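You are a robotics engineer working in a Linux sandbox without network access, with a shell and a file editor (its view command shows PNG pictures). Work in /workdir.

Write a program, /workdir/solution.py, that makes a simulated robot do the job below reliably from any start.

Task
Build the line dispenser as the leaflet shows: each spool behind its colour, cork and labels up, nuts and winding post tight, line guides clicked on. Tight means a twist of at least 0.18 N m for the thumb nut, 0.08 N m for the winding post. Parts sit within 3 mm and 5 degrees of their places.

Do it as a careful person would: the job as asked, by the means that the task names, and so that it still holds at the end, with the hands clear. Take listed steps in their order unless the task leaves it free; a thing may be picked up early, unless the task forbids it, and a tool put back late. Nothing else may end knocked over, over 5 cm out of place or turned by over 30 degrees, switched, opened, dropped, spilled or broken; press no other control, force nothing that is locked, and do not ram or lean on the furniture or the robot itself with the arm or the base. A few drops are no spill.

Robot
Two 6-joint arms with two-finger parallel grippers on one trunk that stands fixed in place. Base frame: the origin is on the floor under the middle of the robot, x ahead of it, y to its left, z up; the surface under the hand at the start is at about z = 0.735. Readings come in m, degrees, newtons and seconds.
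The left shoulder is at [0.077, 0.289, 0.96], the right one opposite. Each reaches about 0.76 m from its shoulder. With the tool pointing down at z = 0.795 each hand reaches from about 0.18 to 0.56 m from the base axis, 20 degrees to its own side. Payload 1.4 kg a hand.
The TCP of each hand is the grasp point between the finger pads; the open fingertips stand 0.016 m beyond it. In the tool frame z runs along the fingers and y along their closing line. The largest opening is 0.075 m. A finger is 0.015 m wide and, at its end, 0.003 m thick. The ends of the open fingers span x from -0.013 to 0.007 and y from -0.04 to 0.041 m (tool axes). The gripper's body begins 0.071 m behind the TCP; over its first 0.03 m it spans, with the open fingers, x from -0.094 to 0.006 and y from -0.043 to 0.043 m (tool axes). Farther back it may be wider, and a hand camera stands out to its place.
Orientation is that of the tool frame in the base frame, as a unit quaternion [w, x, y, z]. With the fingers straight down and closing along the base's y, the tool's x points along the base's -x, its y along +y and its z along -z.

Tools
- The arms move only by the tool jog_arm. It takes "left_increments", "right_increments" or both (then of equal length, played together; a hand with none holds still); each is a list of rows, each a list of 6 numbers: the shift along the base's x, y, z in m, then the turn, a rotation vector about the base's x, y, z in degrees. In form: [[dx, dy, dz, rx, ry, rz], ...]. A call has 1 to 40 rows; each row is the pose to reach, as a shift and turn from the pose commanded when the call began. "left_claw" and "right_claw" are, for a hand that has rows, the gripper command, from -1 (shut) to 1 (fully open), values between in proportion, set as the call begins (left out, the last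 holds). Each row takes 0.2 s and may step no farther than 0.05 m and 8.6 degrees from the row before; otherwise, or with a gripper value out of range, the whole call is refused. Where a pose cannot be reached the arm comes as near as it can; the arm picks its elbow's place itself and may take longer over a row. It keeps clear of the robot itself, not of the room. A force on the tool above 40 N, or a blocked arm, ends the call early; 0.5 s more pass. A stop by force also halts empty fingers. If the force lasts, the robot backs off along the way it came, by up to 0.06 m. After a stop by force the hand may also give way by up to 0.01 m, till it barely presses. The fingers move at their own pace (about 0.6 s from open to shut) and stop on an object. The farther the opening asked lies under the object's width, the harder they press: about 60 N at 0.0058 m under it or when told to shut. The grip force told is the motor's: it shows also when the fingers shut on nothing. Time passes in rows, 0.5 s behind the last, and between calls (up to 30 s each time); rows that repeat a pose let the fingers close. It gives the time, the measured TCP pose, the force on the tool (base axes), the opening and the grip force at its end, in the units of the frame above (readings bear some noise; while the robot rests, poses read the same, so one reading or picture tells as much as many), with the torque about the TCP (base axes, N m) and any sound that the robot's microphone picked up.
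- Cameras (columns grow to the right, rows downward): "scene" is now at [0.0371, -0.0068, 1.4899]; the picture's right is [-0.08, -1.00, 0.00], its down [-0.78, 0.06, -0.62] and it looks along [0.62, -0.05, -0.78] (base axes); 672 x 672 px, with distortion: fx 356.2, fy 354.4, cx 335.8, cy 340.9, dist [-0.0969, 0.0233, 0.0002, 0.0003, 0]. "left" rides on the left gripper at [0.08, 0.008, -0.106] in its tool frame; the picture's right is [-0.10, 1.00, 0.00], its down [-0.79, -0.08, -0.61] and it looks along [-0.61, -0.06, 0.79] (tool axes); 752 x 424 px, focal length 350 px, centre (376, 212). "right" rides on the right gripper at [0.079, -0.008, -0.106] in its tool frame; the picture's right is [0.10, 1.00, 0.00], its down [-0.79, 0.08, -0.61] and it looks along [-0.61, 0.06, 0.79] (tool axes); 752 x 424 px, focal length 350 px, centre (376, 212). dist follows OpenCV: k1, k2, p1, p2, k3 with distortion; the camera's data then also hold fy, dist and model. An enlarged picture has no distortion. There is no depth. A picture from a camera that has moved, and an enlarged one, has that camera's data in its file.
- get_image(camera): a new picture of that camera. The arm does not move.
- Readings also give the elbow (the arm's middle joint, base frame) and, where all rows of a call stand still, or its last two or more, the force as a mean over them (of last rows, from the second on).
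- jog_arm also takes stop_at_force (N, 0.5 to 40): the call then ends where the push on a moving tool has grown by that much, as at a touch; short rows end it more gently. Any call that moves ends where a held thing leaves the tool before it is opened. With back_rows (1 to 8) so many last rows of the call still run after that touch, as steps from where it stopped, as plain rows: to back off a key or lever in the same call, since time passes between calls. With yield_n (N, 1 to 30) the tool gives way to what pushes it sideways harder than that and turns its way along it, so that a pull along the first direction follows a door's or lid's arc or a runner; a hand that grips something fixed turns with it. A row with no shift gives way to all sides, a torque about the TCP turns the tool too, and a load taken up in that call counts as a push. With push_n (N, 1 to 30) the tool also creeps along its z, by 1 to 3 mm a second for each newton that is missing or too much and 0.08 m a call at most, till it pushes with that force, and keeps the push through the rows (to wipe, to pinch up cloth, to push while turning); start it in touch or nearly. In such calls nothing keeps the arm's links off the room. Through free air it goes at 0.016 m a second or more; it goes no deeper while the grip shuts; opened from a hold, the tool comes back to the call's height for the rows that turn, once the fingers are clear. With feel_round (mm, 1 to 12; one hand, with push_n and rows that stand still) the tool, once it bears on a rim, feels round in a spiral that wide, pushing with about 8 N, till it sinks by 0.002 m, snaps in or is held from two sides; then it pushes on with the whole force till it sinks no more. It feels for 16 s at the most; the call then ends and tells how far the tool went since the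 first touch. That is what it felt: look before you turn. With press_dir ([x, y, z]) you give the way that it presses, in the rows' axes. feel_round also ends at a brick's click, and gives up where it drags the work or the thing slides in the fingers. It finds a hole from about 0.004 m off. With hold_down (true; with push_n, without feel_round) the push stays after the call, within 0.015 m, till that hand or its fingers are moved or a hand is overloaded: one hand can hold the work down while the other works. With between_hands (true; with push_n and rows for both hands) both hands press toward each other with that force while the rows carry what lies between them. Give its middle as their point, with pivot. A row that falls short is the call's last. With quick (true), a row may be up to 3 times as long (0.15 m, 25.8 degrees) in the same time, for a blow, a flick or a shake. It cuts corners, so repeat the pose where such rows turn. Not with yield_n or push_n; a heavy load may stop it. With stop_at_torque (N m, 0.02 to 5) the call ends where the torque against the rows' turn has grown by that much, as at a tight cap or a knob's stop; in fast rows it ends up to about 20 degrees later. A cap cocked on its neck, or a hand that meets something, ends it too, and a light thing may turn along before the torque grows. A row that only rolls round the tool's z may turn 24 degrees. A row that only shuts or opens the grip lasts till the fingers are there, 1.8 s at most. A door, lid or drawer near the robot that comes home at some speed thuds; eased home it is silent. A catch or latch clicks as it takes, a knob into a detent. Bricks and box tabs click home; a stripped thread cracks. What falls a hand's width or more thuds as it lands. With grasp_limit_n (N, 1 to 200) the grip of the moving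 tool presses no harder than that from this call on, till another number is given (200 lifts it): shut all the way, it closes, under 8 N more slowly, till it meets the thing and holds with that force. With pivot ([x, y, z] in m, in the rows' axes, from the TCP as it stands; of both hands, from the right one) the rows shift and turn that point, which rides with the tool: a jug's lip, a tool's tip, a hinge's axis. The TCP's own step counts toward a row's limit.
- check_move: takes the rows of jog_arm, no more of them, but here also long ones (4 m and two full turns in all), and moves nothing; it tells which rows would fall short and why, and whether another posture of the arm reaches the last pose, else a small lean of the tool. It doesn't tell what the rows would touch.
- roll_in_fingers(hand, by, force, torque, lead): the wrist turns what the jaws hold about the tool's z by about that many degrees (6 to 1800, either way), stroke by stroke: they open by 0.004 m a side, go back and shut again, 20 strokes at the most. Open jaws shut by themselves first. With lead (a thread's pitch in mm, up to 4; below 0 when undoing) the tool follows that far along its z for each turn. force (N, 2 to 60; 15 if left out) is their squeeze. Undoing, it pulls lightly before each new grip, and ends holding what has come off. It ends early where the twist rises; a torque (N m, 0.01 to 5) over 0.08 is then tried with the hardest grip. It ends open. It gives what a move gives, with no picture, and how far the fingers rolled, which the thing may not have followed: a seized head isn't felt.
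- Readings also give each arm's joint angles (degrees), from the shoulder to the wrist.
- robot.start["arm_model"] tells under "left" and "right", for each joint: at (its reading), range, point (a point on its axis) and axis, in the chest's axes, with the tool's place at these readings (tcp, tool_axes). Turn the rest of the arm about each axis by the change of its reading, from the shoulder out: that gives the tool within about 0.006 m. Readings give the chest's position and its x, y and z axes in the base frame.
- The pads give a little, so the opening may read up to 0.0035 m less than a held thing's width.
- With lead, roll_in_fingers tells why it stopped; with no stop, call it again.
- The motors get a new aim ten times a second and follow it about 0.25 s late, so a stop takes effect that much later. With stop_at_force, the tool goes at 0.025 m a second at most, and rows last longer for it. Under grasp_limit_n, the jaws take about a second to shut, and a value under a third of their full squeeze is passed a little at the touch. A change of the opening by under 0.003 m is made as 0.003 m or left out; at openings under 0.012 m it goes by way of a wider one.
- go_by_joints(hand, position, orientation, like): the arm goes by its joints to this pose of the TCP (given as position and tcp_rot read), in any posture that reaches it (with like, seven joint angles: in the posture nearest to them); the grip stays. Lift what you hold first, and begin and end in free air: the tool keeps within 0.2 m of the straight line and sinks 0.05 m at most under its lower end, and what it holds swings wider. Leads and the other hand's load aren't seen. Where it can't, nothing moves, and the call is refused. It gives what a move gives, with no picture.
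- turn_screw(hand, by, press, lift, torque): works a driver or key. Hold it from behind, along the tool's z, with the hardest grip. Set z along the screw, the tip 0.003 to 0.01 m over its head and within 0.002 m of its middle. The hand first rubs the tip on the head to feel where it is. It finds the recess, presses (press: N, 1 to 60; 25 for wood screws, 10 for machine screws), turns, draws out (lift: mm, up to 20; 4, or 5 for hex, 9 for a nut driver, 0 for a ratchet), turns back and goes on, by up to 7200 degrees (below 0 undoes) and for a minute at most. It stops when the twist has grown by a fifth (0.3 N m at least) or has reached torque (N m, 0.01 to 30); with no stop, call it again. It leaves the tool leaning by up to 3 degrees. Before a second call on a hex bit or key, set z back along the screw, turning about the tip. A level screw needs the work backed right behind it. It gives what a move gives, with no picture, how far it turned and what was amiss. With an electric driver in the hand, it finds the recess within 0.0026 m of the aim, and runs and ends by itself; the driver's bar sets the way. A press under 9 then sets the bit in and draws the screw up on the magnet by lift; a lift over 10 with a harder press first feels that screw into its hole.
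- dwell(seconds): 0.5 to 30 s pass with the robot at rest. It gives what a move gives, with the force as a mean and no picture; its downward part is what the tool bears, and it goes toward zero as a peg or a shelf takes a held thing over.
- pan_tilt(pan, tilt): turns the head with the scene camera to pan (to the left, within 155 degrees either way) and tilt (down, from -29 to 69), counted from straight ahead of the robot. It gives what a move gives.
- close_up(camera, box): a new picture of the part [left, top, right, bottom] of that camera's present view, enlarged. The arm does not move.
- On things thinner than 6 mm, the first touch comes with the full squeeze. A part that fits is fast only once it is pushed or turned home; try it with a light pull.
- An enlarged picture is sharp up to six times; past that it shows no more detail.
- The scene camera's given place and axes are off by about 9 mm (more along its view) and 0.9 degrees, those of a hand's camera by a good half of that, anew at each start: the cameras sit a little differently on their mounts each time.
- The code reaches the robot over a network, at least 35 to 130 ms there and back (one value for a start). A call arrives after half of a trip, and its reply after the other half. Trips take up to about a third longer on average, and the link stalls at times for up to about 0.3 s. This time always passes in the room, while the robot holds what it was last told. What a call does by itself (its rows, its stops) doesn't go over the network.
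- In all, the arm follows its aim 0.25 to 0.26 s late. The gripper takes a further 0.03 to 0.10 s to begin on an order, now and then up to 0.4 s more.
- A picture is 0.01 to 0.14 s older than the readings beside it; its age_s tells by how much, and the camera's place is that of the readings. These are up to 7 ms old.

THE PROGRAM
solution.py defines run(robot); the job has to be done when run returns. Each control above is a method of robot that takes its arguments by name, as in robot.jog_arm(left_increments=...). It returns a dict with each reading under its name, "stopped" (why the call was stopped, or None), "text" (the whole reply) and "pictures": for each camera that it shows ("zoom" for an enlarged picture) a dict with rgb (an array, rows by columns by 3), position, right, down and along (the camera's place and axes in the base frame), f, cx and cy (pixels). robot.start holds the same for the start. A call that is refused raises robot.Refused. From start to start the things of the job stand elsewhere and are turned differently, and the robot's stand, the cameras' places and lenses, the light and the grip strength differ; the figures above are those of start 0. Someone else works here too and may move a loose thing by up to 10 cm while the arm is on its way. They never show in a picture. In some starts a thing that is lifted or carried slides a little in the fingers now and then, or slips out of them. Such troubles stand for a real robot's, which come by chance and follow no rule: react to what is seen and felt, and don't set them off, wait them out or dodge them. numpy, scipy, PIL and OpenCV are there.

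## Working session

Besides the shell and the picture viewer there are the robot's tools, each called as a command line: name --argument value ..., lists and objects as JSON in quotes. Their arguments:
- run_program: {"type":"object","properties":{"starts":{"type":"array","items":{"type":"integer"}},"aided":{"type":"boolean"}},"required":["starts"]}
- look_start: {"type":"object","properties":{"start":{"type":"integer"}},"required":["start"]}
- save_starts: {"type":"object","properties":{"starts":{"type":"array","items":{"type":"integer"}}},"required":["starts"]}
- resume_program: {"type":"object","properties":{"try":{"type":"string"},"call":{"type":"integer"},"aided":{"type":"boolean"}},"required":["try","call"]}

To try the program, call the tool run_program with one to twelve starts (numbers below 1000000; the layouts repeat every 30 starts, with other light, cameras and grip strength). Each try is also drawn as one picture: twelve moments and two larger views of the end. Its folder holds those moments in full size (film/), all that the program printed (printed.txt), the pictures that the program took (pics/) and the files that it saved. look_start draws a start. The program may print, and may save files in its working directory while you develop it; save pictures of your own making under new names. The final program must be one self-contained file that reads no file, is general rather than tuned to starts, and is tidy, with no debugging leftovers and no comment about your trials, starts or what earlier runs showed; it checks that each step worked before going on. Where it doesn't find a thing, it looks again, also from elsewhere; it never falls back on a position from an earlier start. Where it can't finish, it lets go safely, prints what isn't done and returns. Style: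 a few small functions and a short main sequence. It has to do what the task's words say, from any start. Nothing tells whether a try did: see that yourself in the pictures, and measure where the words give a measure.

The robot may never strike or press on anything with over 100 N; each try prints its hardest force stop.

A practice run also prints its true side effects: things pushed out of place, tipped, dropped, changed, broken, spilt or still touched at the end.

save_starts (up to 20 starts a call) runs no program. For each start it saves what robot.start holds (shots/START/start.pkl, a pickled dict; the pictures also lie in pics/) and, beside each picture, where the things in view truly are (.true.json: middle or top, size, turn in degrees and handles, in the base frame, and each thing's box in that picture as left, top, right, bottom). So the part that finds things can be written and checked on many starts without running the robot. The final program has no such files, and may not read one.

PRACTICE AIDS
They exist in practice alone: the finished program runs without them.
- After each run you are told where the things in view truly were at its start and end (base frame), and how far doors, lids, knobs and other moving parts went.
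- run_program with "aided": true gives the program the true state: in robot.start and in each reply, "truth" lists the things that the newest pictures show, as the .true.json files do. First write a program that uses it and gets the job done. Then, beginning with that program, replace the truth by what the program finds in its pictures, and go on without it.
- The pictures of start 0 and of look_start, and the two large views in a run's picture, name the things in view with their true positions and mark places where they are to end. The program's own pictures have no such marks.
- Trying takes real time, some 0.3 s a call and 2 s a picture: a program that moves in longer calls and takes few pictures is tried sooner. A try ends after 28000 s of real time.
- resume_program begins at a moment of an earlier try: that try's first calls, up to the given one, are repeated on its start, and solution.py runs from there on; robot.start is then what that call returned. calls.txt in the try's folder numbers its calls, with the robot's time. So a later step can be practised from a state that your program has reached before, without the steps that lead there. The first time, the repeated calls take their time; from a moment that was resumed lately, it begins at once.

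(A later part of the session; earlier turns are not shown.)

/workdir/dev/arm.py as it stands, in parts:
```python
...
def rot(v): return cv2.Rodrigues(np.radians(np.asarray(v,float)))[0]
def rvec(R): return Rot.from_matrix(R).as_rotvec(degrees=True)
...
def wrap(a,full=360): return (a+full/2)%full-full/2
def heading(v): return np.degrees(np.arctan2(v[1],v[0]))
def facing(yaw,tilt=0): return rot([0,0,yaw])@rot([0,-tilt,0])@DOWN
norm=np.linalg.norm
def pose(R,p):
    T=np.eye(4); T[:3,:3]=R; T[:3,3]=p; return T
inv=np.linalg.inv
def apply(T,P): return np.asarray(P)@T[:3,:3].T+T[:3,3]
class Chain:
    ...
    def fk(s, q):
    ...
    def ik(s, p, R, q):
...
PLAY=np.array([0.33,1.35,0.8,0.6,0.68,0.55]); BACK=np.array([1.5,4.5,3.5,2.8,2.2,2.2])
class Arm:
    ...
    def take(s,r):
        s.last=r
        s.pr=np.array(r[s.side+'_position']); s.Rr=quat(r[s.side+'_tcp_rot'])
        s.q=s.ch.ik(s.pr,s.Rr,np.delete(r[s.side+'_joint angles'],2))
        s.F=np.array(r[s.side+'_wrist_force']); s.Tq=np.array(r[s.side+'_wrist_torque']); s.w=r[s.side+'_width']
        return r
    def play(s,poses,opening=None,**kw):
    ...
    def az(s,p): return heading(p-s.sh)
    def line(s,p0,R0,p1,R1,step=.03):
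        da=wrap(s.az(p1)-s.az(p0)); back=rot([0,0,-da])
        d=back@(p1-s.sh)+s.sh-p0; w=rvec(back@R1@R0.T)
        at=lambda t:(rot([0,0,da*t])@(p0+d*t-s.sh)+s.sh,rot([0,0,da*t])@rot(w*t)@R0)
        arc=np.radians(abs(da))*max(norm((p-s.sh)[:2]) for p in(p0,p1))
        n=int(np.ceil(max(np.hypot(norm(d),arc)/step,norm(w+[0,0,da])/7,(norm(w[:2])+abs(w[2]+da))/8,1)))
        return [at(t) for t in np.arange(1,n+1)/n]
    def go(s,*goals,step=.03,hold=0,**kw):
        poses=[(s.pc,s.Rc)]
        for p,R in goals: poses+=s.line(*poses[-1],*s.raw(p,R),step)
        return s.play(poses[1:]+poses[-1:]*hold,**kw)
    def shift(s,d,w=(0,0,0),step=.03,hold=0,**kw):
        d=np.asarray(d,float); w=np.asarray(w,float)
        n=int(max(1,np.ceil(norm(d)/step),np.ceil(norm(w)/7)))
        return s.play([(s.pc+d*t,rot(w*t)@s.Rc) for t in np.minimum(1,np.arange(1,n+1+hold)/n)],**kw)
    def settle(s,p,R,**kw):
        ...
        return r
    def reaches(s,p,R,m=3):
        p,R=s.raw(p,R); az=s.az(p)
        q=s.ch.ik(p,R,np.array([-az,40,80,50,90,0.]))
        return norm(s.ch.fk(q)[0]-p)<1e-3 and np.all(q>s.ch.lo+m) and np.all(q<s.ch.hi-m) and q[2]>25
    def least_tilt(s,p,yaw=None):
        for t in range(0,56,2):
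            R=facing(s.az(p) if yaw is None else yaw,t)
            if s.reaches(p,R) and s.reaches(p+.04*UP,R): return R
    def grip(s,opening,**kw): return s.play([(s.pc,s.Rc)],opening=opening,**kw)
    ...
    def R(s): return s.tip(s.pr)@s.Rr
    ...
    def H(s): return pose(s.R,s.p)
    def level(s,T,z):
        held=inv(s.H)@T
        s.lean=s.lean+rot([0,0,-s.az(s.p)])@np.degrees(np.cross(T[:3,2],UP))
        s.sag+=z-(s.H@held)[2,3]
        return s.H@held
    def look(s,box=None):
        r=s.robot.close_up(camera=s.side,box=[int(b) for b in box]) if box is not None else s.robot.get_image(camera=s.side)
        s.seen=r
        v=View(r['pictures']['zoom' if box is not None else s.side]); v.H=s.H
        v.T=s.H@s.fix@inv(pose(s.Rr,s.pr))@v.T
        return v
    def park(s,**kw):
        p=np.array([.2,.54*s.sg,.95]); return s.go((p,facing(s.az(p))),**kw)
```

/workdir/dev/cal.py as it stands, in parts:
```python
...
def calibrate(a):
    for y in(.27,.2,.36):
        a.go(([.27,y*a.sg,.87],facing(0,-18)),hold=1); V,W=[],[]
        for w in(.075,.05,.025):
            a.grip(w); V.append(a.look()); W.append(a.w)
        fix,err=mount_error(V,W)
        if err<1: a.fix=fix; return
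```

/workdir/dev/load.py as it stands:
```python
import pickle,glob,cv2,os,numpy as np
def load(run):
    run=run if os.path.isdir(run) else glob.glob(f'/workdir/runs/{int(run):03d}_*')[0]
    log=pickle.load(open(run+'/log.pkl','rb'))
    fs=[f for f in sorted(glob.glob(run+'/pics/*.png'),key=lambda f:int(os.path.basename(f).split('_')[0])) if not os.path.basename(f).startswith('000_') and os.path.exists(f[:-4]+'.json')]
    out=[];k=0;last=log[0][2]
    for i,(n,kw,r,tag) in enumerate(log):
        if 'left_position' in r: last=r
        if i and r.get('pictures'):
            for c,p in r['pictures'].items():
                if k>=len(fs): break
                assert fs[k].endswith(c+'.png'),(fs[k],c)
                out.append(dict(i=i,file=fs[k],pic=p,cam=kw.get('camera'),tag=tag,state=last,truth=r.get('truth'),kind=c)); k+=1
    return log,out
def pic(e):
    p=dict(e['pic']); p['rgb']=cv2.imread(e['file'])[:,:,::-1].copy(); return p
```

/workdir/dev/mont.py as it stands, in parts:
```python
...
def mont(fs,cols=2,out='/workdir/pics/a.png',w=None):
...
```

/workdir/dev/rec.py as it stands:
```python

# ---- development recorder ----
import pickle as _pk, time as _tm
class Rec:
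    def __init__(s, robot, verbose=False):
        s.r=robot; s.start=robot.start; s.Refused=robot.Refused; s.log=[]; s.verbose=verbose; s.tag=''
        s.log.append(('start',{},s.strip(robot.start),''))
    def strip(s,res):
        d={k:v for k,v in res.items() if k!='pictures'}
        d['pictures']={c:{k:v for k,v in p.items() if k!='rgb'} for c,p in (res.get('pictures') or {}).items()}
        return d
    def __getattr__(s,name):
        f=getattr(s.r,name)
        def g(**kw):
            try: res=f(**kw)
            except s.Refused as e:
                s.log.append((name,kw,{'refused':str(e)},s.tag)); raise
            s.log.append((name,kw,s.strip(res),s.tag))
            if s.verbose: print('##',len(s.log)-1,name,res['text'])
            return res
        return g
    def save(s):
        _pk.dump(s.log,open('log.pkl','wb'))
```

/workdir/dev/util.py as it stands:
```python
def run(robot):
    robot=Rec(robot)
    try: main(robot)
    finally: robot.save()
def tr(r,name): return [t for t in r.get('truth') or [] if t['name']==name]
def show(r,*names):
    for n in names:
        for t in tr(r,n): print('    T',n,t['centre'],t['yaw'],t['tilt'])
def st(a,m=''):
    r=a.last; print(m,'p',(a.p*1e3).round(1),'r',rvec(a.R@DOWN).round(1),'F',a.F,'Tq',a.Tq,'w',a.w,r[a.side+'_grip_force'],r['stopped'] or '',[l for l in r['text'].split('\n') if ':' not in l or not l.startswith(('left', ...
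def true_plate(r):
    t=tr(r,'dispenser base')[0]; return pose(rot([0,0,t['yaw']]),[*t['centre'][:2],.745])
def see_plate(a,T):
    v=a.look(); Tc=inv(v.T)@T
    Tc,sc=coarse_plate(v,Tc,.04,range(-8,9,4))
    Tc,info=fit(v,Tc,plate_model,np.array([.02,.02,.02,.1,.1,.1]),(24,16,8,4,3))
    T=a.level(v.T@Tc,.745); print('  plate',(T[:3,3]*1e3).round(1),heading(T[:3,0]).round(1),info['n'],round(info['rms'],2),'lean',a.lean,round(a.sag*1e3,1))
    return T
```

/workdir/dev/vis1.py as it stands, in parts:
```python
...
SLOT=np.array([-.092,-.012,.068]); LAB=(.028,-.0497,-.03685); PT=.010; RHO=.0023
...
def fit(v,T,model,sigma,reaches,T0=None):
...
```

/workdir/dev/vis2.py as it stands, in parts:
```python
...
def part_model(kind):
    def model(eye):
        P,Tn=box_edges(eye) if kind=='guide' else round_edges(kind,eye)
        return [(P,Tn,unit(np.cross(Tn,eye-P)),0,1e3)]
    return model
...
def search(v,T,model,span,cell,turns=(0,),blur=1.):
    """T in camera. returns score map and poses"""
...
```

View /workdir/pics/a.png

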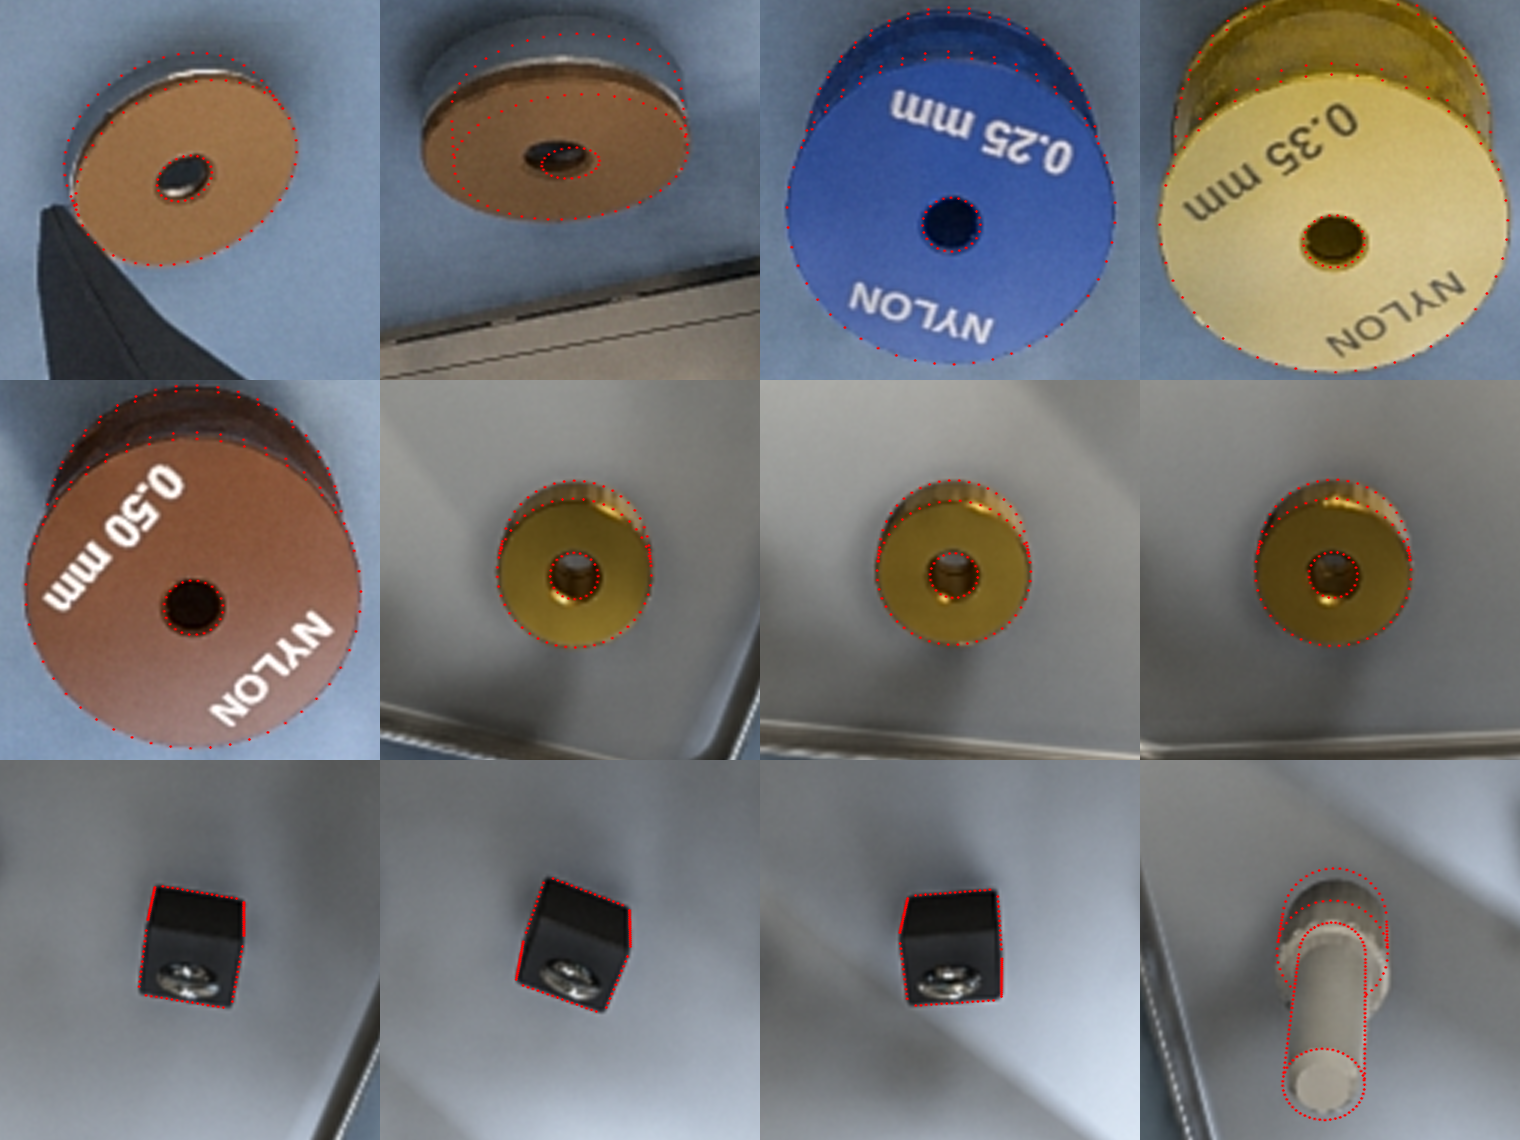

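```bash
cd /workdir/dev; python - <<'E'
s=open('rec.py').read()
s=s.replace("s.log.append((name,kw,s.strip(res),s.tag))","s.log.append((name,kw,s.strip(res),s.tag))")
s+='''    def mark(s,name,arms,**things):
        n=len(s.log)-1; print('MARK',name,'call',n)
        _pk.dump(dict(model={k:MODEL[0][k] for k in('arm_model','chest position')},arms=[{k:getattr(a,k) for k in('pc','Rc','lean','sag','lag','fix')} for a in arms],things=things),open(f'mark_{name}.pkl','wb'))
MODEL=[]
def begin(robot):
    if 'STATE' in globals():
        S=_pk.loads(STATE); MODEL.append(S['model']); A=[Arm(robot,k,S['model']) for k in('left','right')]
        for a,d in zip(A,S['arms']): a.__dict__.update(d)
        return A,S['things']
    MODEL.append(robot.start)
    return [Arm(robot,k) for k in('left','right')],None
'''
open('rec.py','w').write(s)
E
cat > mk.sh <<'E'
cd /workdir/dev; cat arm.py vis1.py vis2.py cal.py rec.py util.py "$@" > ../solution.py
[ -n "$ST" ] && python -c "print('STATE=',open('$ST','rb').read())" >> ../solution.py
python -m py_compile ../solution.py
E
cat > act.py <<'E'
NAME=dict(disc='brake disc',spool='suture spool',nut='thumb nut',guide='line guide',post='winding post')
TALL=dict(disc=.010,spool=.028,nut=.016,guide=.033,post=.062); WIDE=dict(disc=.037,spool=.052,nut=.027,guide=.018,post=.02)
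HOLD=dict(disc=.0185,spool=.0185,nut=.020,guide=.024,post=.040)
def true_parts(r,kind): return [pose(rot([0,0,t['yaw']]),[*t['centre'][:2],t['foot_top_z'][0]]) for t in tr(r,NAME[kind])]
def zoom_on(a,p,half):
    c=a.look_cache; X=apply(inv(a.H@c[0]),p); u=X[:2]/X[2]*c[1]+c[2]; h=max(36,half/X[2]*c[1])
    u=np.clip(u,h,[752-h,424-h])
    return a.look([u[0]-h,u[1]-h,u[0]+h,u[1]+h])
def full(a):
    v=a.look(); a.look_cache=(inv(a.H)@v.T,v.f,v.c); return v
def see_part(a,kind,T,span=.02,v=None,sigma=(.003,.003,.004,.03,.03,.1)):
    v=v or full(a); m=part_model(kind); k=v.f/350; v.k=k
    Tc,sc=max((search(v,inv(v.T)@T@pose(np.eye(3),[0,0,dz]),m,span,.001,range(-30,31,6) if kind=='guide' else (0,),blur=k)[:2] for dz in((-.008,0,.008) if span>.01 else (0,))),key=lambda x:x[1])
    Tc,info=fit(v,Tc,m,np.array(sigma),[int(x*k**.7) for x in(4,3,2)])
    print('  ',kind,'score',round(sc,2),info['n'],round(info['rms'],2),end=' ')
    return v.T@Tc
def stand(a,kind,T,span):
    T=a.level(see_part(a,kind,T,span),T[2,3]); print((T[:3,3]*1e3).round(1),'lean',a.lean,round(a.sag*1e3,1)); return T
def pick(a,kind,T,R,force=20):
    a.robot.tag=kind; top=T[2,3]+TALL[kind]
    a.go((np.r_[T[:2,3],max(top+.05,.85)],R),opening=min(.075,WIDE[kind]+.028))
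    a.go((np.r_[T[:2,3],top+.045],R)); T=stand(a,kind,T,.025)
    for i in range(4):
        if kind=='guide': R=facing(heading(R[:3,1])-90+wrap(heading(T[:3,0])-heading(R[:3,1]),180))
        a.settle(np.r_[T[:2,3],top+.02],R); T=stand(a,kind,T,.006); e=(a.p-T[:3,3])[:2]; print('   off',e*1e3,rvec(a.R@R.T))
        if norm(e)<.0015 and norm(rvec(a.R@R.T))<1.5: break
    zoom_on(a,T[:3,3]+TALL[kind]/2*UP,.04)
    for i in range(3):
        d=T[2,3]+HOLD[kind]-a.p[2]
        if d>-.0012: break
        a.shift([0,0,d],step=.008,hold=1)
    st(a,'down'); T=see_part(a,kind,T,.004); print((T[:3,3]-a.p)*1e3)
    zoom_on(a,T[:3,3]+TALL[kind]/2*UP,.035)
    a.grip(0,grasp_limit_n=force); st(a,'shut'); G=inv(a.H)@T
    a.shift([0,0,.04],step=.015); G=inv(a.H)@see_part(a,kind,a.H@G,.004); print('in hand',G[:3,3]*1e3,G[:3,2]); st(a,'up'); show(a.seen,NAME[kind])
    zoom_on(a,apply(a.H@G,TALL[kind]/2*UP),.035)
    return G
def align(a,kind,G,T,spot,z,yaw=None,tol=.0008):
    a.robot.tag='m'+kind
    def goal(dz):
        W=a.H@G; Rw=rot([0,0,heading(W[:3,0]) if yaw is None else heading(T[:3,0])+yaw+wrap(heading(W[:3,0])-heading(T[:3,0])-yaw+turn,180)-turn])
        Hg=pose(rot([0,0,turn])@Rw,apply(T,[*spot,z+dz]))@inv(G); return Hg[:3,3],Hg[:3,:3]
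    turn=wrap(a.az(apply(T,[*spot,0]))-a.az(a.p)); p,R=goal(.02); p[2]=max(p[2],.86)
    a.go((np.r_[a.p[:2],p[2]],a.R),(p,R)); turn=0; T=see_plate(a,T)
    for i in range(6):
        a.settle(*goal(.006)); v=full(a)
        Tc,info=fit(v,inv(v.T)@T,plate_model,np.array([.01,.01,.01,.05,.05,.05]),(16,8,4,3))
        G=inv(a.H)@see_part(a,kind,a.H@G,.003,v); T=a.level(v.T@Tc,.745)
        rel=inv(T)@a.H@G; e=rel[:3,3]-[*spot,z]; print('plate',info['n'],round(info['rms'],2),'e',e*1e3,np.degrees(rel[:2,2]),heading(rel[:3,0]).round(1),a.lean)
        if norm(e[:2])<tol and norm(rel[:2,2])<.03: break
    zoom_on(a,apply(T,[*spot,z]),.04); show(a.seen,NAME[kind],'dispenser base')
    return G,T,e[2]
def haul(a,S,T,to):
    p=apply(T,S+[0,0,.11]); Rg=a.least_tilt(p); a.go((p,Rg),opening=.03); T=see_plate(a,T)
    for z in(.085,):
        a.settle(apply(T,S+[0,0,z]),Rg); T=see_plate(a,T)
    for i in range(3):
        d=.745+.026-a.p[2]
        if d<-.002: a.shift([0,0,d],step=.015,hold=1)
    a.grip(0,grasp_limit_n=30); st(a,'shut'); p0,R0=a.pr,a.Rr; q=a.q
    for i in range(30):
        d=np.r_[to-a.pr[:2],0]
        if norm(d)<.006: break
        p=a.pr+d*min(1,.02/norm(d)); p[2]=p0[2]; R=rot([0,0,a.az(p)-a.az(p0)])@R0
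        lag=a.ch.ik(a.pc,a.Rc,a.q)-a.q
        qn=a.ch.ik(p,R,a.q); qn=qn+lag*.85
        a.play(a.line(a.pc,a.Rc,*a.ch.fk(qn)[:2],.02)); print(i,(a.p*1e3).round(),rvec(a.Rr@R.T).round(),a.F,lag.round(1))
        if i%3==0: a.look(); show(a.seen,'dispenser base')
    a.play(a.line(a.pc,a.Rc,a.pr,a.Rr,.02)); st(a,'relax'); a.grip(.03); a.shift([0,0,.09]); st(a)
E
cat > e8.py <<'E'
def main(robot):
    (L,R),_=begin(robot)
    for a in(L,R): calibrate(a); a.park(opening=.075)
    r=robot.get_image(camera='scene'); T=true_plate(r)
    haul(L,np.array([SLOT[1],.028,0]),T,np.array([.31,-.02])); L.park()
    r=robot.get_image(camera='scene'); T=true_plate(r); show(r,'dispenser base')
    robot.mark('dragged',(L,R),T=T)
    a=L
    for kind,P in(('disc',[.547,.414]),('spool',[.41,.252])):
        Tp=min(true_parts(r,kind),key=lambda T:norm(T[:2,3]-P)); Rg=facing(a.az(Tp[:3,3]),14)
        G=pick(a,kind,Tp,Rg)
        G,T,h=align(a,kind,G,T,[SLOT[1],.028],.058)
        for d in(h+.012,.016,.016,.014)[:4 if kind=='disc' else 3]:
            a.shift([0,0,-d],step=.005,hold=1); st(a,'in'); print(apply(inv(T),(a.H@G)[:3,3])*1e3)
        full(a); show(a.seen,NAME[kind]); a.grip(WIDE[kind]+.02); a.shift([0,0,.09]); full(a); show(a.seen,NAME[kind],'dispenser base')
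    a.park(); robot.mark('spool',(L,R),T=T)
E
sh mk.sh act.py e8.py
```

```text
(no output)
```

run_program --starts '[9]' --aided true

```text
start 9: the program ran to its end; ended at 151 s after 142 calls; force stops 0; side effects: none; picture: runs/011_start9/film.png
truly, at the start (base frame, m): dispenser base middle [0.497, 0.045, 0.769], turned -88.0 degrees; brake disc middle [0.627, -0.074, 0.74], turned -98.0 degrees; suture spool middle [0.54, 0.329, 0.749], turned -106.0 degrees; brake disc middle [0.547, 0.414, 0.74], turned 177.0 degrees; suture spool middle [0.583, 0.241, 0.749], turned -64.0 degrees; brake disc middle [0.665, 0.056, 0.74], turned -173.0 degrees; suture spool middle [0.41, 0.252, 0.749], turned -52.0 degrees; thumb nut middle [0.496, -0.213, 0.747], turned 3.0 degrees; line guide middle [0.406, -0.217, 0.755], turned -79.0 degrees; thumb nut middle [0.499, -0.283, 0.747], turned 3.0 degrees; line guide middle [0.408, -0.269, 0.755], turned -99.0 degrees; thumb nut middle [0.502, -0.353, 0.747], turned 3.0 degrees; line guide middle [0.411, -0.321, 0.755], turned -82.0 degrees; winding post middle [0.418, -0.372, 0.77], turned 3.0 degrees; fittings tray middle [0.449, -0.29, 0.74], turned -87.0 degrees
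truly, at the end (base frame, m): dispenser base middle [0.408, 0.021, 0.769], turned -71.0 degrees; brake disc middle [0.627, -0.074, 0.74], turned -98.0 degrees; suture spool middle [0.54, 0.329, 0.749], turned -106.0 degrees; brake disc middle [0.431, 0.041, 0.752], turned 120.0 degrees; suture spool middle [0.583, 0.241, 0.749], turned -64.0 degrees; brake disc middle [0.665, 0.056, 0.74], turned -173.0 degrees; suture spool middle [0.431, 0.042, 0.771], turned -88.0 degrees; thumb nut middle [0.496, -0.213, 0.747], turned 3.0 degrees; line guide middle [0.406, -0.217, 0.755], turned -79.0 degrees; thumb nut middle [0.499, -0.283, 0.747], turned 3.0 degrees; line guide middle [0.408, -0.269, 0.755], turned -99.0 degrees; thumb nut middle [0.502, -0.353, 0.747], turned 3.0 degrees; line guide middle [0.411, -0.321, 0.755], turned -82.0 degrees; winding post middle [0.418, -0.372, 0.77], turned 3.0 degrees; fittings tray middle [0.449, -0.29, 0.74], turned -87.0 degrees
1.4] [-0.3   0.31  0.06]
   spool score 0.84 116 0.65 [407.7 250.2 735. ] lean [-1.42  0.71  0.  ] -4.3
   off [0.49 1.6 ] [-0.16  0.2  -0.03]
   spool score 0.83 120 0.63 [407.8 250.1 735. ] lean [-1.33  0.59  0.  ] -4.5
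   off [-0.01 -0.62] [ 0.12 -0.19 -0.  ]
down p [408.7 248.6 753.6] r [ -0.8 -14.2  -7.8] F [ 0.3 -0.4  2.8] Tq [-0.06  0.08 -0.04] w 0.0749 0.0  []
   spool score 0.76 122 0.68 [ -3.88   2.05 -17.66]
shut p [408.8 247.5 753.5] r [ -0.6 -14.3  -7.4] F [0.3 0.2 4.8] Tq [-0.01  0.06  0.03] w 0.0526 18.9  []
   spool score 0.66 115 0.62 in hand [ 4.46 -0.51 19.83] [-0.22  0.01 -0.98]
up p [399.1 249.2 773.7] r [ -0.4 -12.1  -7.6] F [ 0.1  0.4 -2.3] Tq [-0.03 -0.05  0.01] w 0.0526 19.1  []
    T suture spool [0.54, 0.329, 0.749] -106.0 0
    T suture spool [0.583, 0.241, 0.749] -64.0 0
    T suture spool [0.399, 0.251, 0.769] -52.0 2
  plate [405.1  13.8 745. ] -74.5 115 0.31 lean [-1.11  2.2   0.  ] -3.3
   spool score 0.77 113 0.68 plate 132 0.32 e [ 0.48 -1.84  5.78] [0.36 0.93] -14.2 [-1.32  2.94  0.  ]
   spool score 0.78 111 0.67 plate 129 0.36 e [-0.   -1.54  6.09] [-0.24 -0.25] -15.6 [-1.23  2.7   0.  ]
   spool score 0.81 110 0.66 plate 127 0.32 e [-0.2   1.74  7.05] [-0.22 -0.38] -16.4 [-1.16  2.56  0.  ]
   spool score 0.81 113 0.68 plate 128 0.35 e [ 0.41 -1.23  1.8 ] [0.44 0.27] -15.3 [-1.01  2.47  0.  ]
   spool score 0.81 111 0.68 plate 125 0.29 e [0.95 0.19 8.96] [-0.33 -0.29] -15.8 [-1.04  2.47  0.  ]
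   spool score 0.8 119 0.7 plate 127 0.33 e [ 0.34 -0.58  5.3 ] [0.07 0.35] -13.7 [-1.07  2.51  0.  ]
    T suture spool [0.54, 0.329, 0.749] -106.0 0
    T suture spool [0.583, 0.241, 0.749] -64.0 0
    T suture spool [0.431, 0.039, 0.823] -79.0 1
    T dispenser base [0.408, 0.021, 0.769] -71.0 0
in p [433.2  30.  823. ] r [ -3.1 -13.6 -34. ] F [-0.1  0.4  4.9] Tq [ 0.01  0.09 -0.05] w 0.0526 19.1  []
[-7.66 30.73 56.31]
in p [435.5  30.  813.6] r [ -3.  -14.4 -33.9] F [-0.4 -0.1  8. ] Tq [0.01 0.08 0.  ] w 0.0523 18.4  []
[-6.9  33.23 46.92]
in p [436.9  29.8 810.2] r [ -2.9 -14.9 -33.8] F [-1.7  0.7 13.1] Tq [ 0.02  0.1  -0.01] w 0.0521 17.0  []
[-6.27 34.69 43.52]
    T suture spool [0.54, 0.329, 0.749] -106.0 0
    T suture spool [0.583, 0.241, 0.749] -64.0 0
    T suture spool [0.434, 0.039, 0.809] -83.0 21
    T suture spool [0.54, 0.329, 0.749] -106.0 0
    T suture spool [0.583, 0.241, 0.749] -64.0 0
    T suture spool [0.431, 0.042, 0.771] -88.0 0
    T dispenser base [0.408, 0.021, 0.769] -71.0 0
MARK spool call 142
```

```bash
cd /workdir/runs/011_start9; head -100 printed.txt | cut -c1-170
```

```text
  cal [-1.17  2.18  3.3  -0.05  0.3   0.38] 6 [ 0.1  0.1  0.4  0.2  0.  -0.1 -0.3 -0.   0.   0.1 -0.1 -0.3]
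  cal [ 4.38  1.85  1.08 -0.05 -0.21  0.2 ] 6 [-0.2  0.1 -0.1  0.2  0.2  0.   0.  -0.1  0.1 -0.1  0.1  0. ]
  plate [496.7  40.8 745. ] -91.7 110 0.19 lean [-0.51  2.18  0.  ] -4.2
  plate [497.   40.9 745. ] -91.5 122 0.27 lean [-0.63  2.13  0.  ] -4.5
shut p [528.3  49.5 771.6] r [ -3.9 -15.8 -27.4] F [ 3.4 -1.1  4.2] Tq [ 0.12  0.1  -0.03] w 0.0077 30.9  []
0 [527.  48. 772.] [-1. -2.  1.] [ 7.9 -0.2  3.5] [ 0.2  0.9  2.  -1.4  0.6  0.5]
    T dispenser base [0.497, 0.045, 0.769] -88.0 0
1 [525.  47. 772.] [-0. -3.  1.] [ 9.8 -0.1  1.7] [ 1.3 -0.   3.   0.8 -0.2  0.4]
2 [524.  46. 772.] [ 0. -3.  1.] [12.2  1.   0.4] [ 2.1 -0.2  2.5  4.  -1.6  0.4]
3 [523.  46. 773.] [-0. -4.  1.] [13.   2.5 -1.4] [ 2.7 -0.4  2.3  6.4 -3.1  0.6]
    T dispenser base [0.497, 0.045, 0.769] -88.0 0
4 [523.  45. 773.] [-0. -4.  1.] [15.8  1.5 -2.1] [ 3.3 -0.6  2.2  8.6 -4.3  0.9]
5 [522.  44. 773.] [-0. -4.  1.] [14.9  3.6 -4.5] [ 3.7 -0.7  1.9 10.6 -5.4  1.3]
6 [522.  44. 773.] [-0. -4.  1.] [12.   5.2 -6.3] [ 4.1 -0.7  1.5 12.4 -6.2  1.6]
    T dispenser base [0.497, 0.045, 0.769] -88.0 0
7 [521.  44. 773.] [-0. -4.  1.] [15.   5.2 -5.8] [ 4.5 -0.8  1.5 13.7 -6.8  2. ]
8 [521.  44. 773.] [ 0. -3.  1.] [14.5  5.1 -4.7] [ 4.8 -0.9  1.4 14.8 -7.4  2.3]
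9 [517.  43. 773.] [ 1. -3.  1.] [18.6  4.4 -3.1] [ 5.1 -1.1  1.6 15.5 -7.9  2.6]
    T dispenser base [0.493, 0.044, 0.769] -88.0 0
10 [511.  43. 773.] [ 1. -2.  1.] [19.4  3.1 -5.1] [ 5.  -1.2  1.7 15.5 -8.7  2.6]
11 [507.  43. 773.] [ 1. -2.  1.] [19.4  3.  -5.2] [ 4.9 -1.3  2.1 14.5 -9.2  2.7]
12 [502.  43. 773.] [ 0. -2.  1.] [18.8  3.1 -6.4] [ 5.  -1.5  2.6 13.7 -9.5  2.6]
    T dispenser base [0.478, 0.042, 0.769] -85.0 0
13 [497.  43. 773.] [ 0. -2.  1.] [17.7  4.3 -6.8] [ 5.1 -1.4  2.6 13.4 -9.6  2.6]
14 [491.  42. 773.] [ 0. -2.  1.] [17.5  3.5 -7.1] [ 5.3 -1.5  2.8 12.9 -9.5  2.6]
15 [486.  41. 773.] [ 0. -2.  1.] [20.5  5.  -0.4] [ 5.4 -1.1  2.2 13.  -9.4  2.6]
    T dispenser base [0.465, 0.039, 0.769] -82.0 0
16 [480.  41. 773.] [ 1. -2.  1.] [19.8  6.2 -4. ] [ 5.5 -1.3  2.6 12.4 -9.6  2.4]
17 [474.  40. 773.] [ 1. -3.  1.] [18.   6.1 -6.3] [ 5.5 -1.2  2.6 11.9 -9.9  2.3]
18 [471.  39. 774.] [ 0. -3.  1.] [19.6  6.9 -4.2] [  5.4  -1.    2.3  11.9 -10.3   2.2]
    T dispenser base [0.452, 0.036, 0.769] -80.0 0
19 [469.  38. 773.] [ 0. -3.  1.] [21.1  8.1 -3.9] [  5.5  -1.    2.4  11.8 -10.7   1.9]
20 [464.  38. 773.] [ 0. -3.  1.] [20.1  7.2 -1.8] [  5.7  -1.2   2.7  11.7 -11.    2. ]
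21 [460.  37. 773.] [ 1. -2.  1.] [19.6  7.  -0.9] [  5.8  -1.    2.4  11.9 -11.1   2.4]
    T dispenser base [0.442, 0.033, 0.769] -78.0 0
22 [454.  36. 774.] [ 1. -3.  1.] [20.3  6.9 -1.9] [  5.8  -1.    2.5  11.5 -11.2   2.7]
23 [449.  35. 774.] [ 1. -3.  1.] [17.1  5.4 -3.4] [  5.7  -0.7   2.1  11.4 -11.4   2.6]
24 [444.  34. 774.] [ 1. -2.  1.] [18.1  7.2 -3.9] [  5.7  -0.6   1.9  11.2 -11.7   2.5]
    T dispenser base [0.428, 0.028, 0.769] -75.0 0
25 [441.  33. 774.] [ 1. -2.  1.] [19.2  6.  -4.7] [  5.8  -0.5   1.8  10.9 -11.9   2.6]
26 [436.  32. 774.] [ 1. -3.  1.] [17.8  4.8 -2.9] [  5.9  -0.8   2.5  10.2 -12.2   2.8]
27 [432.  31. 774.] [ 1. -3.  1.] [19.1  7.4 -2.2] [  6.   -0.6   2.3  10.2 -12.4   2.9]
    T dispenser base [0.418, 0.025, 0.769] -73.0 0
28 [427.  30. 773.] [ 1. -3.  1.] [19.4  8.3  3.1] [  6.   -0.5   2.1  10.  -12.6   3.1]
29 [423.  29. 774.] [ 1. -3.  1.] [19.   9.7 -0.4] [  6.   -0.3   1.8  10.  -12.9   3. ]
relax p [426.2  34.5 773.7] r [ -3.1 -18.  -36.5] F [1.7 1.4 0.1] Tq [-0.26  0.29  0.01] w 0.0084 30.2  []
 p [429.3  30.9 853.2] r [ -3.5 -18.7 -36.5] F [ 0.5  0.8 -0.8] Tq [-0.04 -0.05  0.  ] w 0.0305 0.0  []
    T dispenser base [0.408, 0.021, 0.769] -71.0 0
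MARK dragged call 68
   disc score 0.86 96 0.41 [546.2 417.7 735. ] lean [-0.57  2.39  0.  ] -1.0
   disc score 0.78 86 0.47 [545.6 414.9 735. ] lean [-1.13  2.58  0.  ] -3.5
   off [-1.57  1.83] [-0.52 -0.06  0.13]
   disc score 0.81 85 0.55 [544.  414.3 735. ] lean [-1.3   4.81  0.  ] -3.3
   off [-0.11  1.08] [-0.76  2.36  0.04]
   disc score 0.8 79 0.53 [543.8 414.4 735. ] lean [-1.32  4.95  0.  ] -3.7
   off [2.56 1.09] [ 0.11 -0.09 -0.32]
   disc score 0.83 83 0.58 [544.  414.3 735. ] lean [-1.49  5.11  0.  ] -3.3
   off [-3.21 -0.72] [-0.25  0.14  0.13]
down p [542.9 414.3 754. ] r [  1.4 -13.9  13.3] F [0.5 0.3 2.1] Tq [-0.05  0.03 -0.05] w 0.0655 0.1  []
   disc score 0.81 93 0.53 [  1.99  -0.02 -19.27]
shut p [542.7 414.1 753.7] r [  1.3 -14.   13.4] F [ 0.3 -0.7  3.6] Tq [-0.11  0.01 -0.07] w 0.0372 17.7  []
   disc score 0.72 82 0.53 in hand [ 0.9  -0.16 20.79] [-0.27 -0.01 -0.96]
up p [528.6 411.1 759.1] r [  0.9 -10.6  13.4] F [-0.1 -0.8 -2.3] Tq [ 0.   -0.07 -0.02] w 0.0372 17.2  []
    T brake disc [0.627, -0.074, 0.74] -98.0 0
    T brake disc [0.531, 0.41, 0.744] 177.0 3
    T brake disc [0.665, 0.056, 0.74] -173.0 0
  plate [405.4  13.  745. ] -74.4 136 0.26 lean [-1.26  2.79  0.  ] -4.9
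   disc score 0.64 92 0.67 plate 132 0.34 e [ 1.37 -0.39  7.51] [-0.38  0.86] -156.1 [-1.17  2.53  0.  ]
   disc score 0.68 91 0.59 plate 136 0.33 e [-0.46 -0.6   4.98] [-0.32 -0.67] -156.4 [-1.02  2.28  0.  ]
    T brake disc [0.627, -0.074, 0.74] -98.0 0
    T brake disc [0.43, 0.041, 0.815] 121.0 1
    T brake disc [0.665, 0.056, 0.74] -173.0 0
    T dispenser base [0.408, 0.021, 0.769] -71.0 0
in p [426.2  34.9 812.2] r [ -4.  -15.8 -34. ] F [0.1 0.1 0.3] Tq [ 0.01  0.05 -0.01] w 0.0365 17.9  []
[-11.37  27.93  46.68]
in p [426.6  35.  795.8] r [ -3.7 -15.5 -33.9] F [ 0.  -0.1  1.4] Tq [ 0.03  0.04 -0.03] w 0.0365 17.8  []
[-11.5   28.28  30.25]
in p [426.6  35.  780.4] r [ -3.7 -15.5 -33.9] F [ 0.3 -0.2  2.7] Tq [ 0.01  0.07 -0.04] w 0.0365 17.4  []
[-11.5   28.28  14.85]
in p [426.4  34.9 765.5] r [ -3.6 -15.5 -33.9] F [0.5 0.4 3.9] Tq [-0.05  0.05 -0.04] w 0.0365 17.6  []
[-11.49  28.08  -0.05]
    T brake disc [0.627, -0.074, 0.74] -98.0 0
    T brake disc [0.431, 0.041, 0.752] 121.0 2
    T brake disc [0.665, 0.056, 0.74] -173.0 0
    T brake disc [0.627, -0.074, 0.74] -98.0 0
    T brake disc [0.431, 0.041, 0.752] 121.0 0
    T brake disc [0.665, 0.056, 0.74] -173.0 0
    T dispenser base [0.408, 0.021, 0.769] -71.0 0
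   spool score 0.86 116 0.55 [409.6 251.4 735. ] lean [-1.06  0.58  0.  ] -3.8
   spool score 0.85 114 0.62 [408.2 250.5 735. ] lean [-1.33  0.82  0.  ] -4.1
   off [2.7 1.4] [-0.3   0.31  0.06]
   spool score 0.84 116 0.65 [407.7 250.2 735. ] lean [-1.42  0.71  0.  ] -4.3
   off [0.49 1.6 ] [-0.16  0.2  -0.03]
   spool score 0.83 120 0.63 [407.8 250.1 735. ] lean [-1.33  0.59  0.  ] -4.5
   off [-0.01 -0.62] [ 0.12 -0.19 -0.  ]
down p [408.7 248.6 753.6] r [ -0.8 -14.2  -7.8] F [ 0.3 -0.4  2.8] Tq [-0.06  0.08 -0.04] w 0.0749 0.0  []
   spool score 0.76 122 0.68 [ -3.88   2.05 -17.66]
shut p [408.8 247.5 753.5] r [ -0.6 -14.3  -7.4] F [0.3 0.2 4.8] Tq [-0.01  0.06  0.03] w 0.0526 18.9  []
   spool score 0.66 115 0.62 in hand [ 4.46 -0.51 19.83] [-0.22  0.01 -0.98]
up p [399.1 249.2 773.7] r [ -0.4 -12.1  -7.6] F [ 0.1  0.4 -2.3] Tq [-0.03 -0.05  0.01] w 0.0526 19.1  []
```

```bash
cd /workdir/dev; cat > v.py <<'E'
from load import *; from mont import mont
log,P=load(11)
Z=[i for i,e in enumerate(P) if e['kind']=='zoom']; print(Z,[P[i]['tag'] for i in Z],cv2.imread(P[Z[0]]['file']).shape)
mont([P[i]['file'] for i in Z],4,w=470)
E
python v.py
```

```text
[25, 27, 29, 33, 40, 42, 44, 52] ['disc', 'disc', 'disc', 'mdisc', 'spool', 'spool', 'spool', 'mspool'] (424, 752, 3)
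```

View /workdir/pics/a.png

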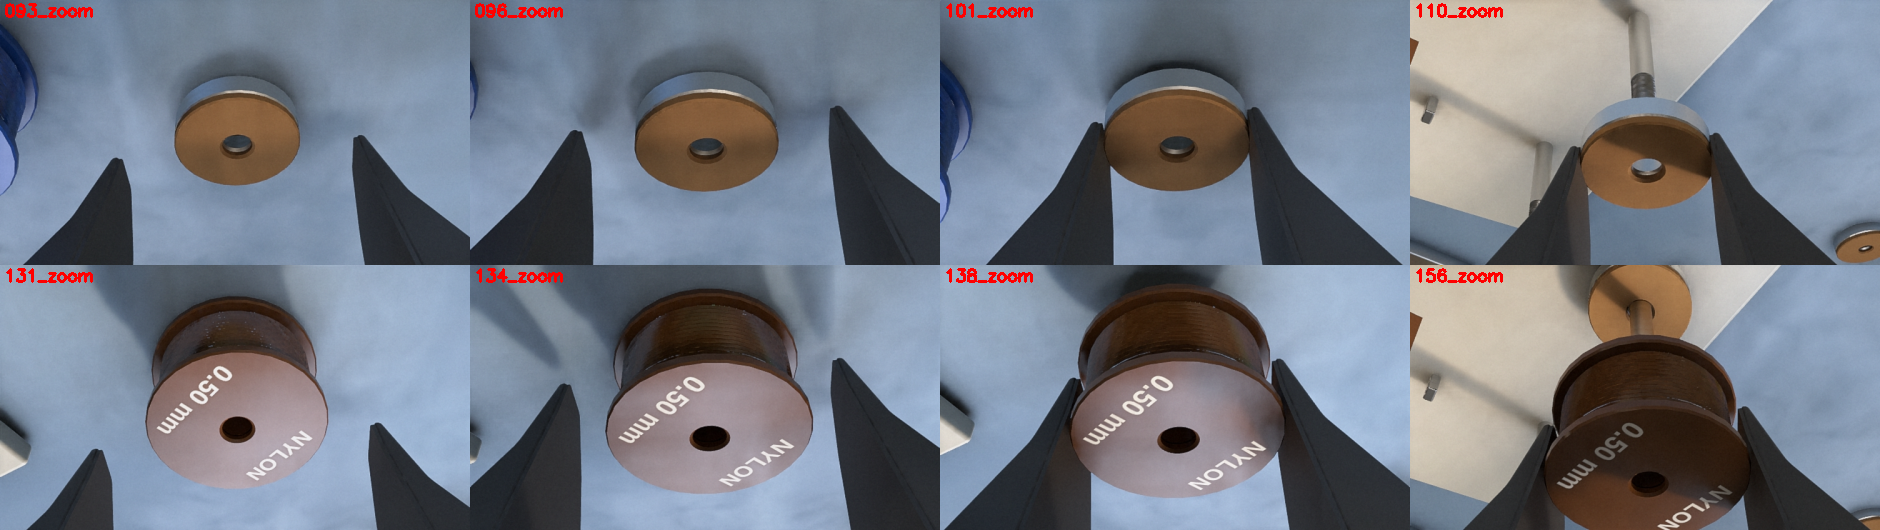

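```bash
cd /workdir/dev; cat > v.py <<'E'
from load import *; from mont import mont
log,P=load(11)
g=lambda i,x0,x1,y0,y1:cv2.resize(((cv2.imread(P[i]['file'])[y0:y1,x0:x1]/255.)**.7*255).astype(np.uint8),None,fx=2,fy=2,interpolation=cv2.INTER_CUBIC)
mont([g(33,230,530,0,380),g(44,190,570,10,390)],2)
E
python v.py
```

```text
(no output)
```

View /workdir/pics/a.png

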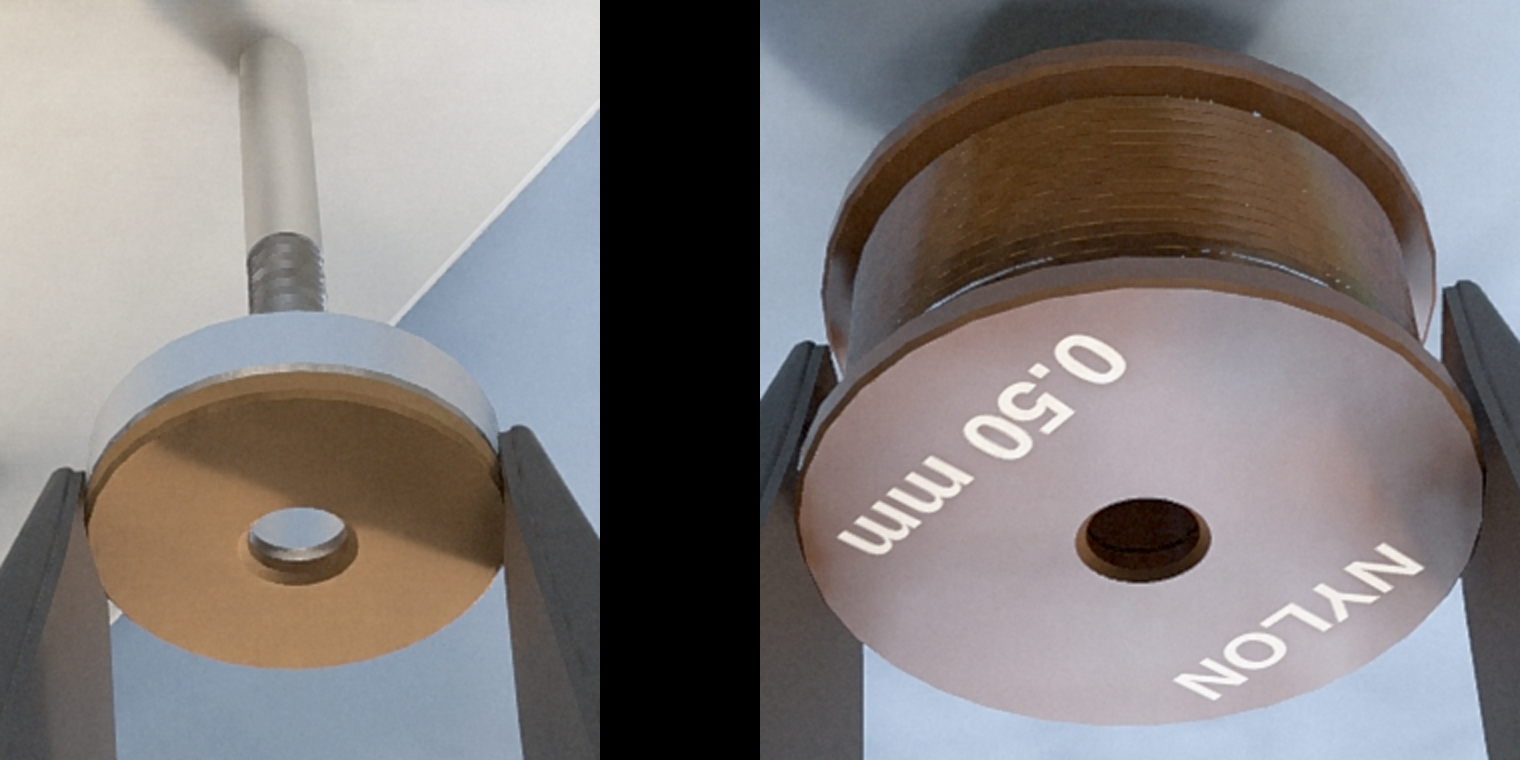

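```bash
cd /workdir/dev; python - <<'E'
s=open('act.py').read()
s=s.replace("qn=qn+lag*.85","qn=qn+lag").replace("""; print(i,(a.p*1e3).round(),rvec(a.Rr@R.T).round(),a.F,lag.round(1))
        if i%3==0: a.look(); show(a.seen,'dispenser base')""","""
        if i%2==0: a.look(); print(i,(a.p*1e3).round(),rvec(a.Rr@R.T).round(),a.F,lag.round(1),[(t['centre'][:2],t['yaw']) for t in tr(a.seen,'dispenser base')])""")
s=s.replace("a.shift([0,0,.04],step=.015); G=","a.rise(.03); G=").replace("a.grip(.03); a.shift([0,0,.09])","a.grip(.03); a.rise(.08)")
s=s.replace("""    zoom_on(a,apply(a.H@G,TALL[kind]/2*UP),.035)
    return G""","""    zoom_on(a,apply(a.H@G,TALL[kind]/2*UP),.025)
    return G""")
open('act.py','w').write(s)
s=open('arm.py').read()
s=s.replace("    def reaches(","""    def rise(s,dz,step=.012,**kw):
        q=s.q; way=np.sign(s.ch.ik(s.pr+.01*UP,s.Rr,q)-q)*[0,1,1,1,0,0]; poses=[]
        for z in np.linspace(0,dz,int(dz/step)+2):
            q=s.ch.ik(s.pr+z*UP,s.Rr,q); poses.append(s.ch.fk(q+way*PLAY)[:2])
        return s.play(s.line(s.pc,s.Rc,*poses[0])+poses[1:],**kw)
    def reaches(""")
open('arm.py','w').write(s)
E
cat > e9.py <<'E'
def main(robot):
    (L,R),W=begin(robot); T=W['T']
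    haul(L,np.array([SLOT[0],.028,0]),T,np.array([.30,.07])); L.park()
    r=robot.get_image(camera='scene'); T=true_plate(r); show(r,'dispenser base')
    haul(R,np.array([SLOT[2],.028,0]),T,np.array([.32,-.10])); R.park()
    r=robot.get_image(camera='scene'); T=true_plate(r); show(r,'dispenser base')
    robot.mark('dragged',(L,R),T=T)
    a=R; kind='nut'
    Tp=min(true_parts(r,kind),key=lambda T:norm(T[:2,3]-[.5,-.283])); Rg=facing(a.az(Tp[:3,3]),0)
    G=pick(a,kind,Tp,Rg,30)
    G,T,h=align(a,kind,G,T,[SLOT[1],.028],.058)
    robot.mark('nut',(L,R),T=T,G=G,h=h)
    for d in(h+.002,.004,.004):
        a.shift([0,0,-d],step=.003,hold=1); st(a,'in'); print(apply(inv(T),(a.H@G)[:3,3])*1e3)
    full(a); show(a.seen,NAME[kind])
    robot.mark('nuton',(L,R),T=T,G=G,h=h)
    for i in range(2):
        a.take(robot.roll_in_fingers(hand=a.side,by=720,lead=1.25,torque=.25)); st(a,'roll'); print(a.last['text'][:600]); full(a); show(a.seen,NAME[kind],'dispenser base')
E
ST=../runs/011_start9/mark_spool.pkl sh mk.sh act.py e9.py
```

```text
(no output)
```

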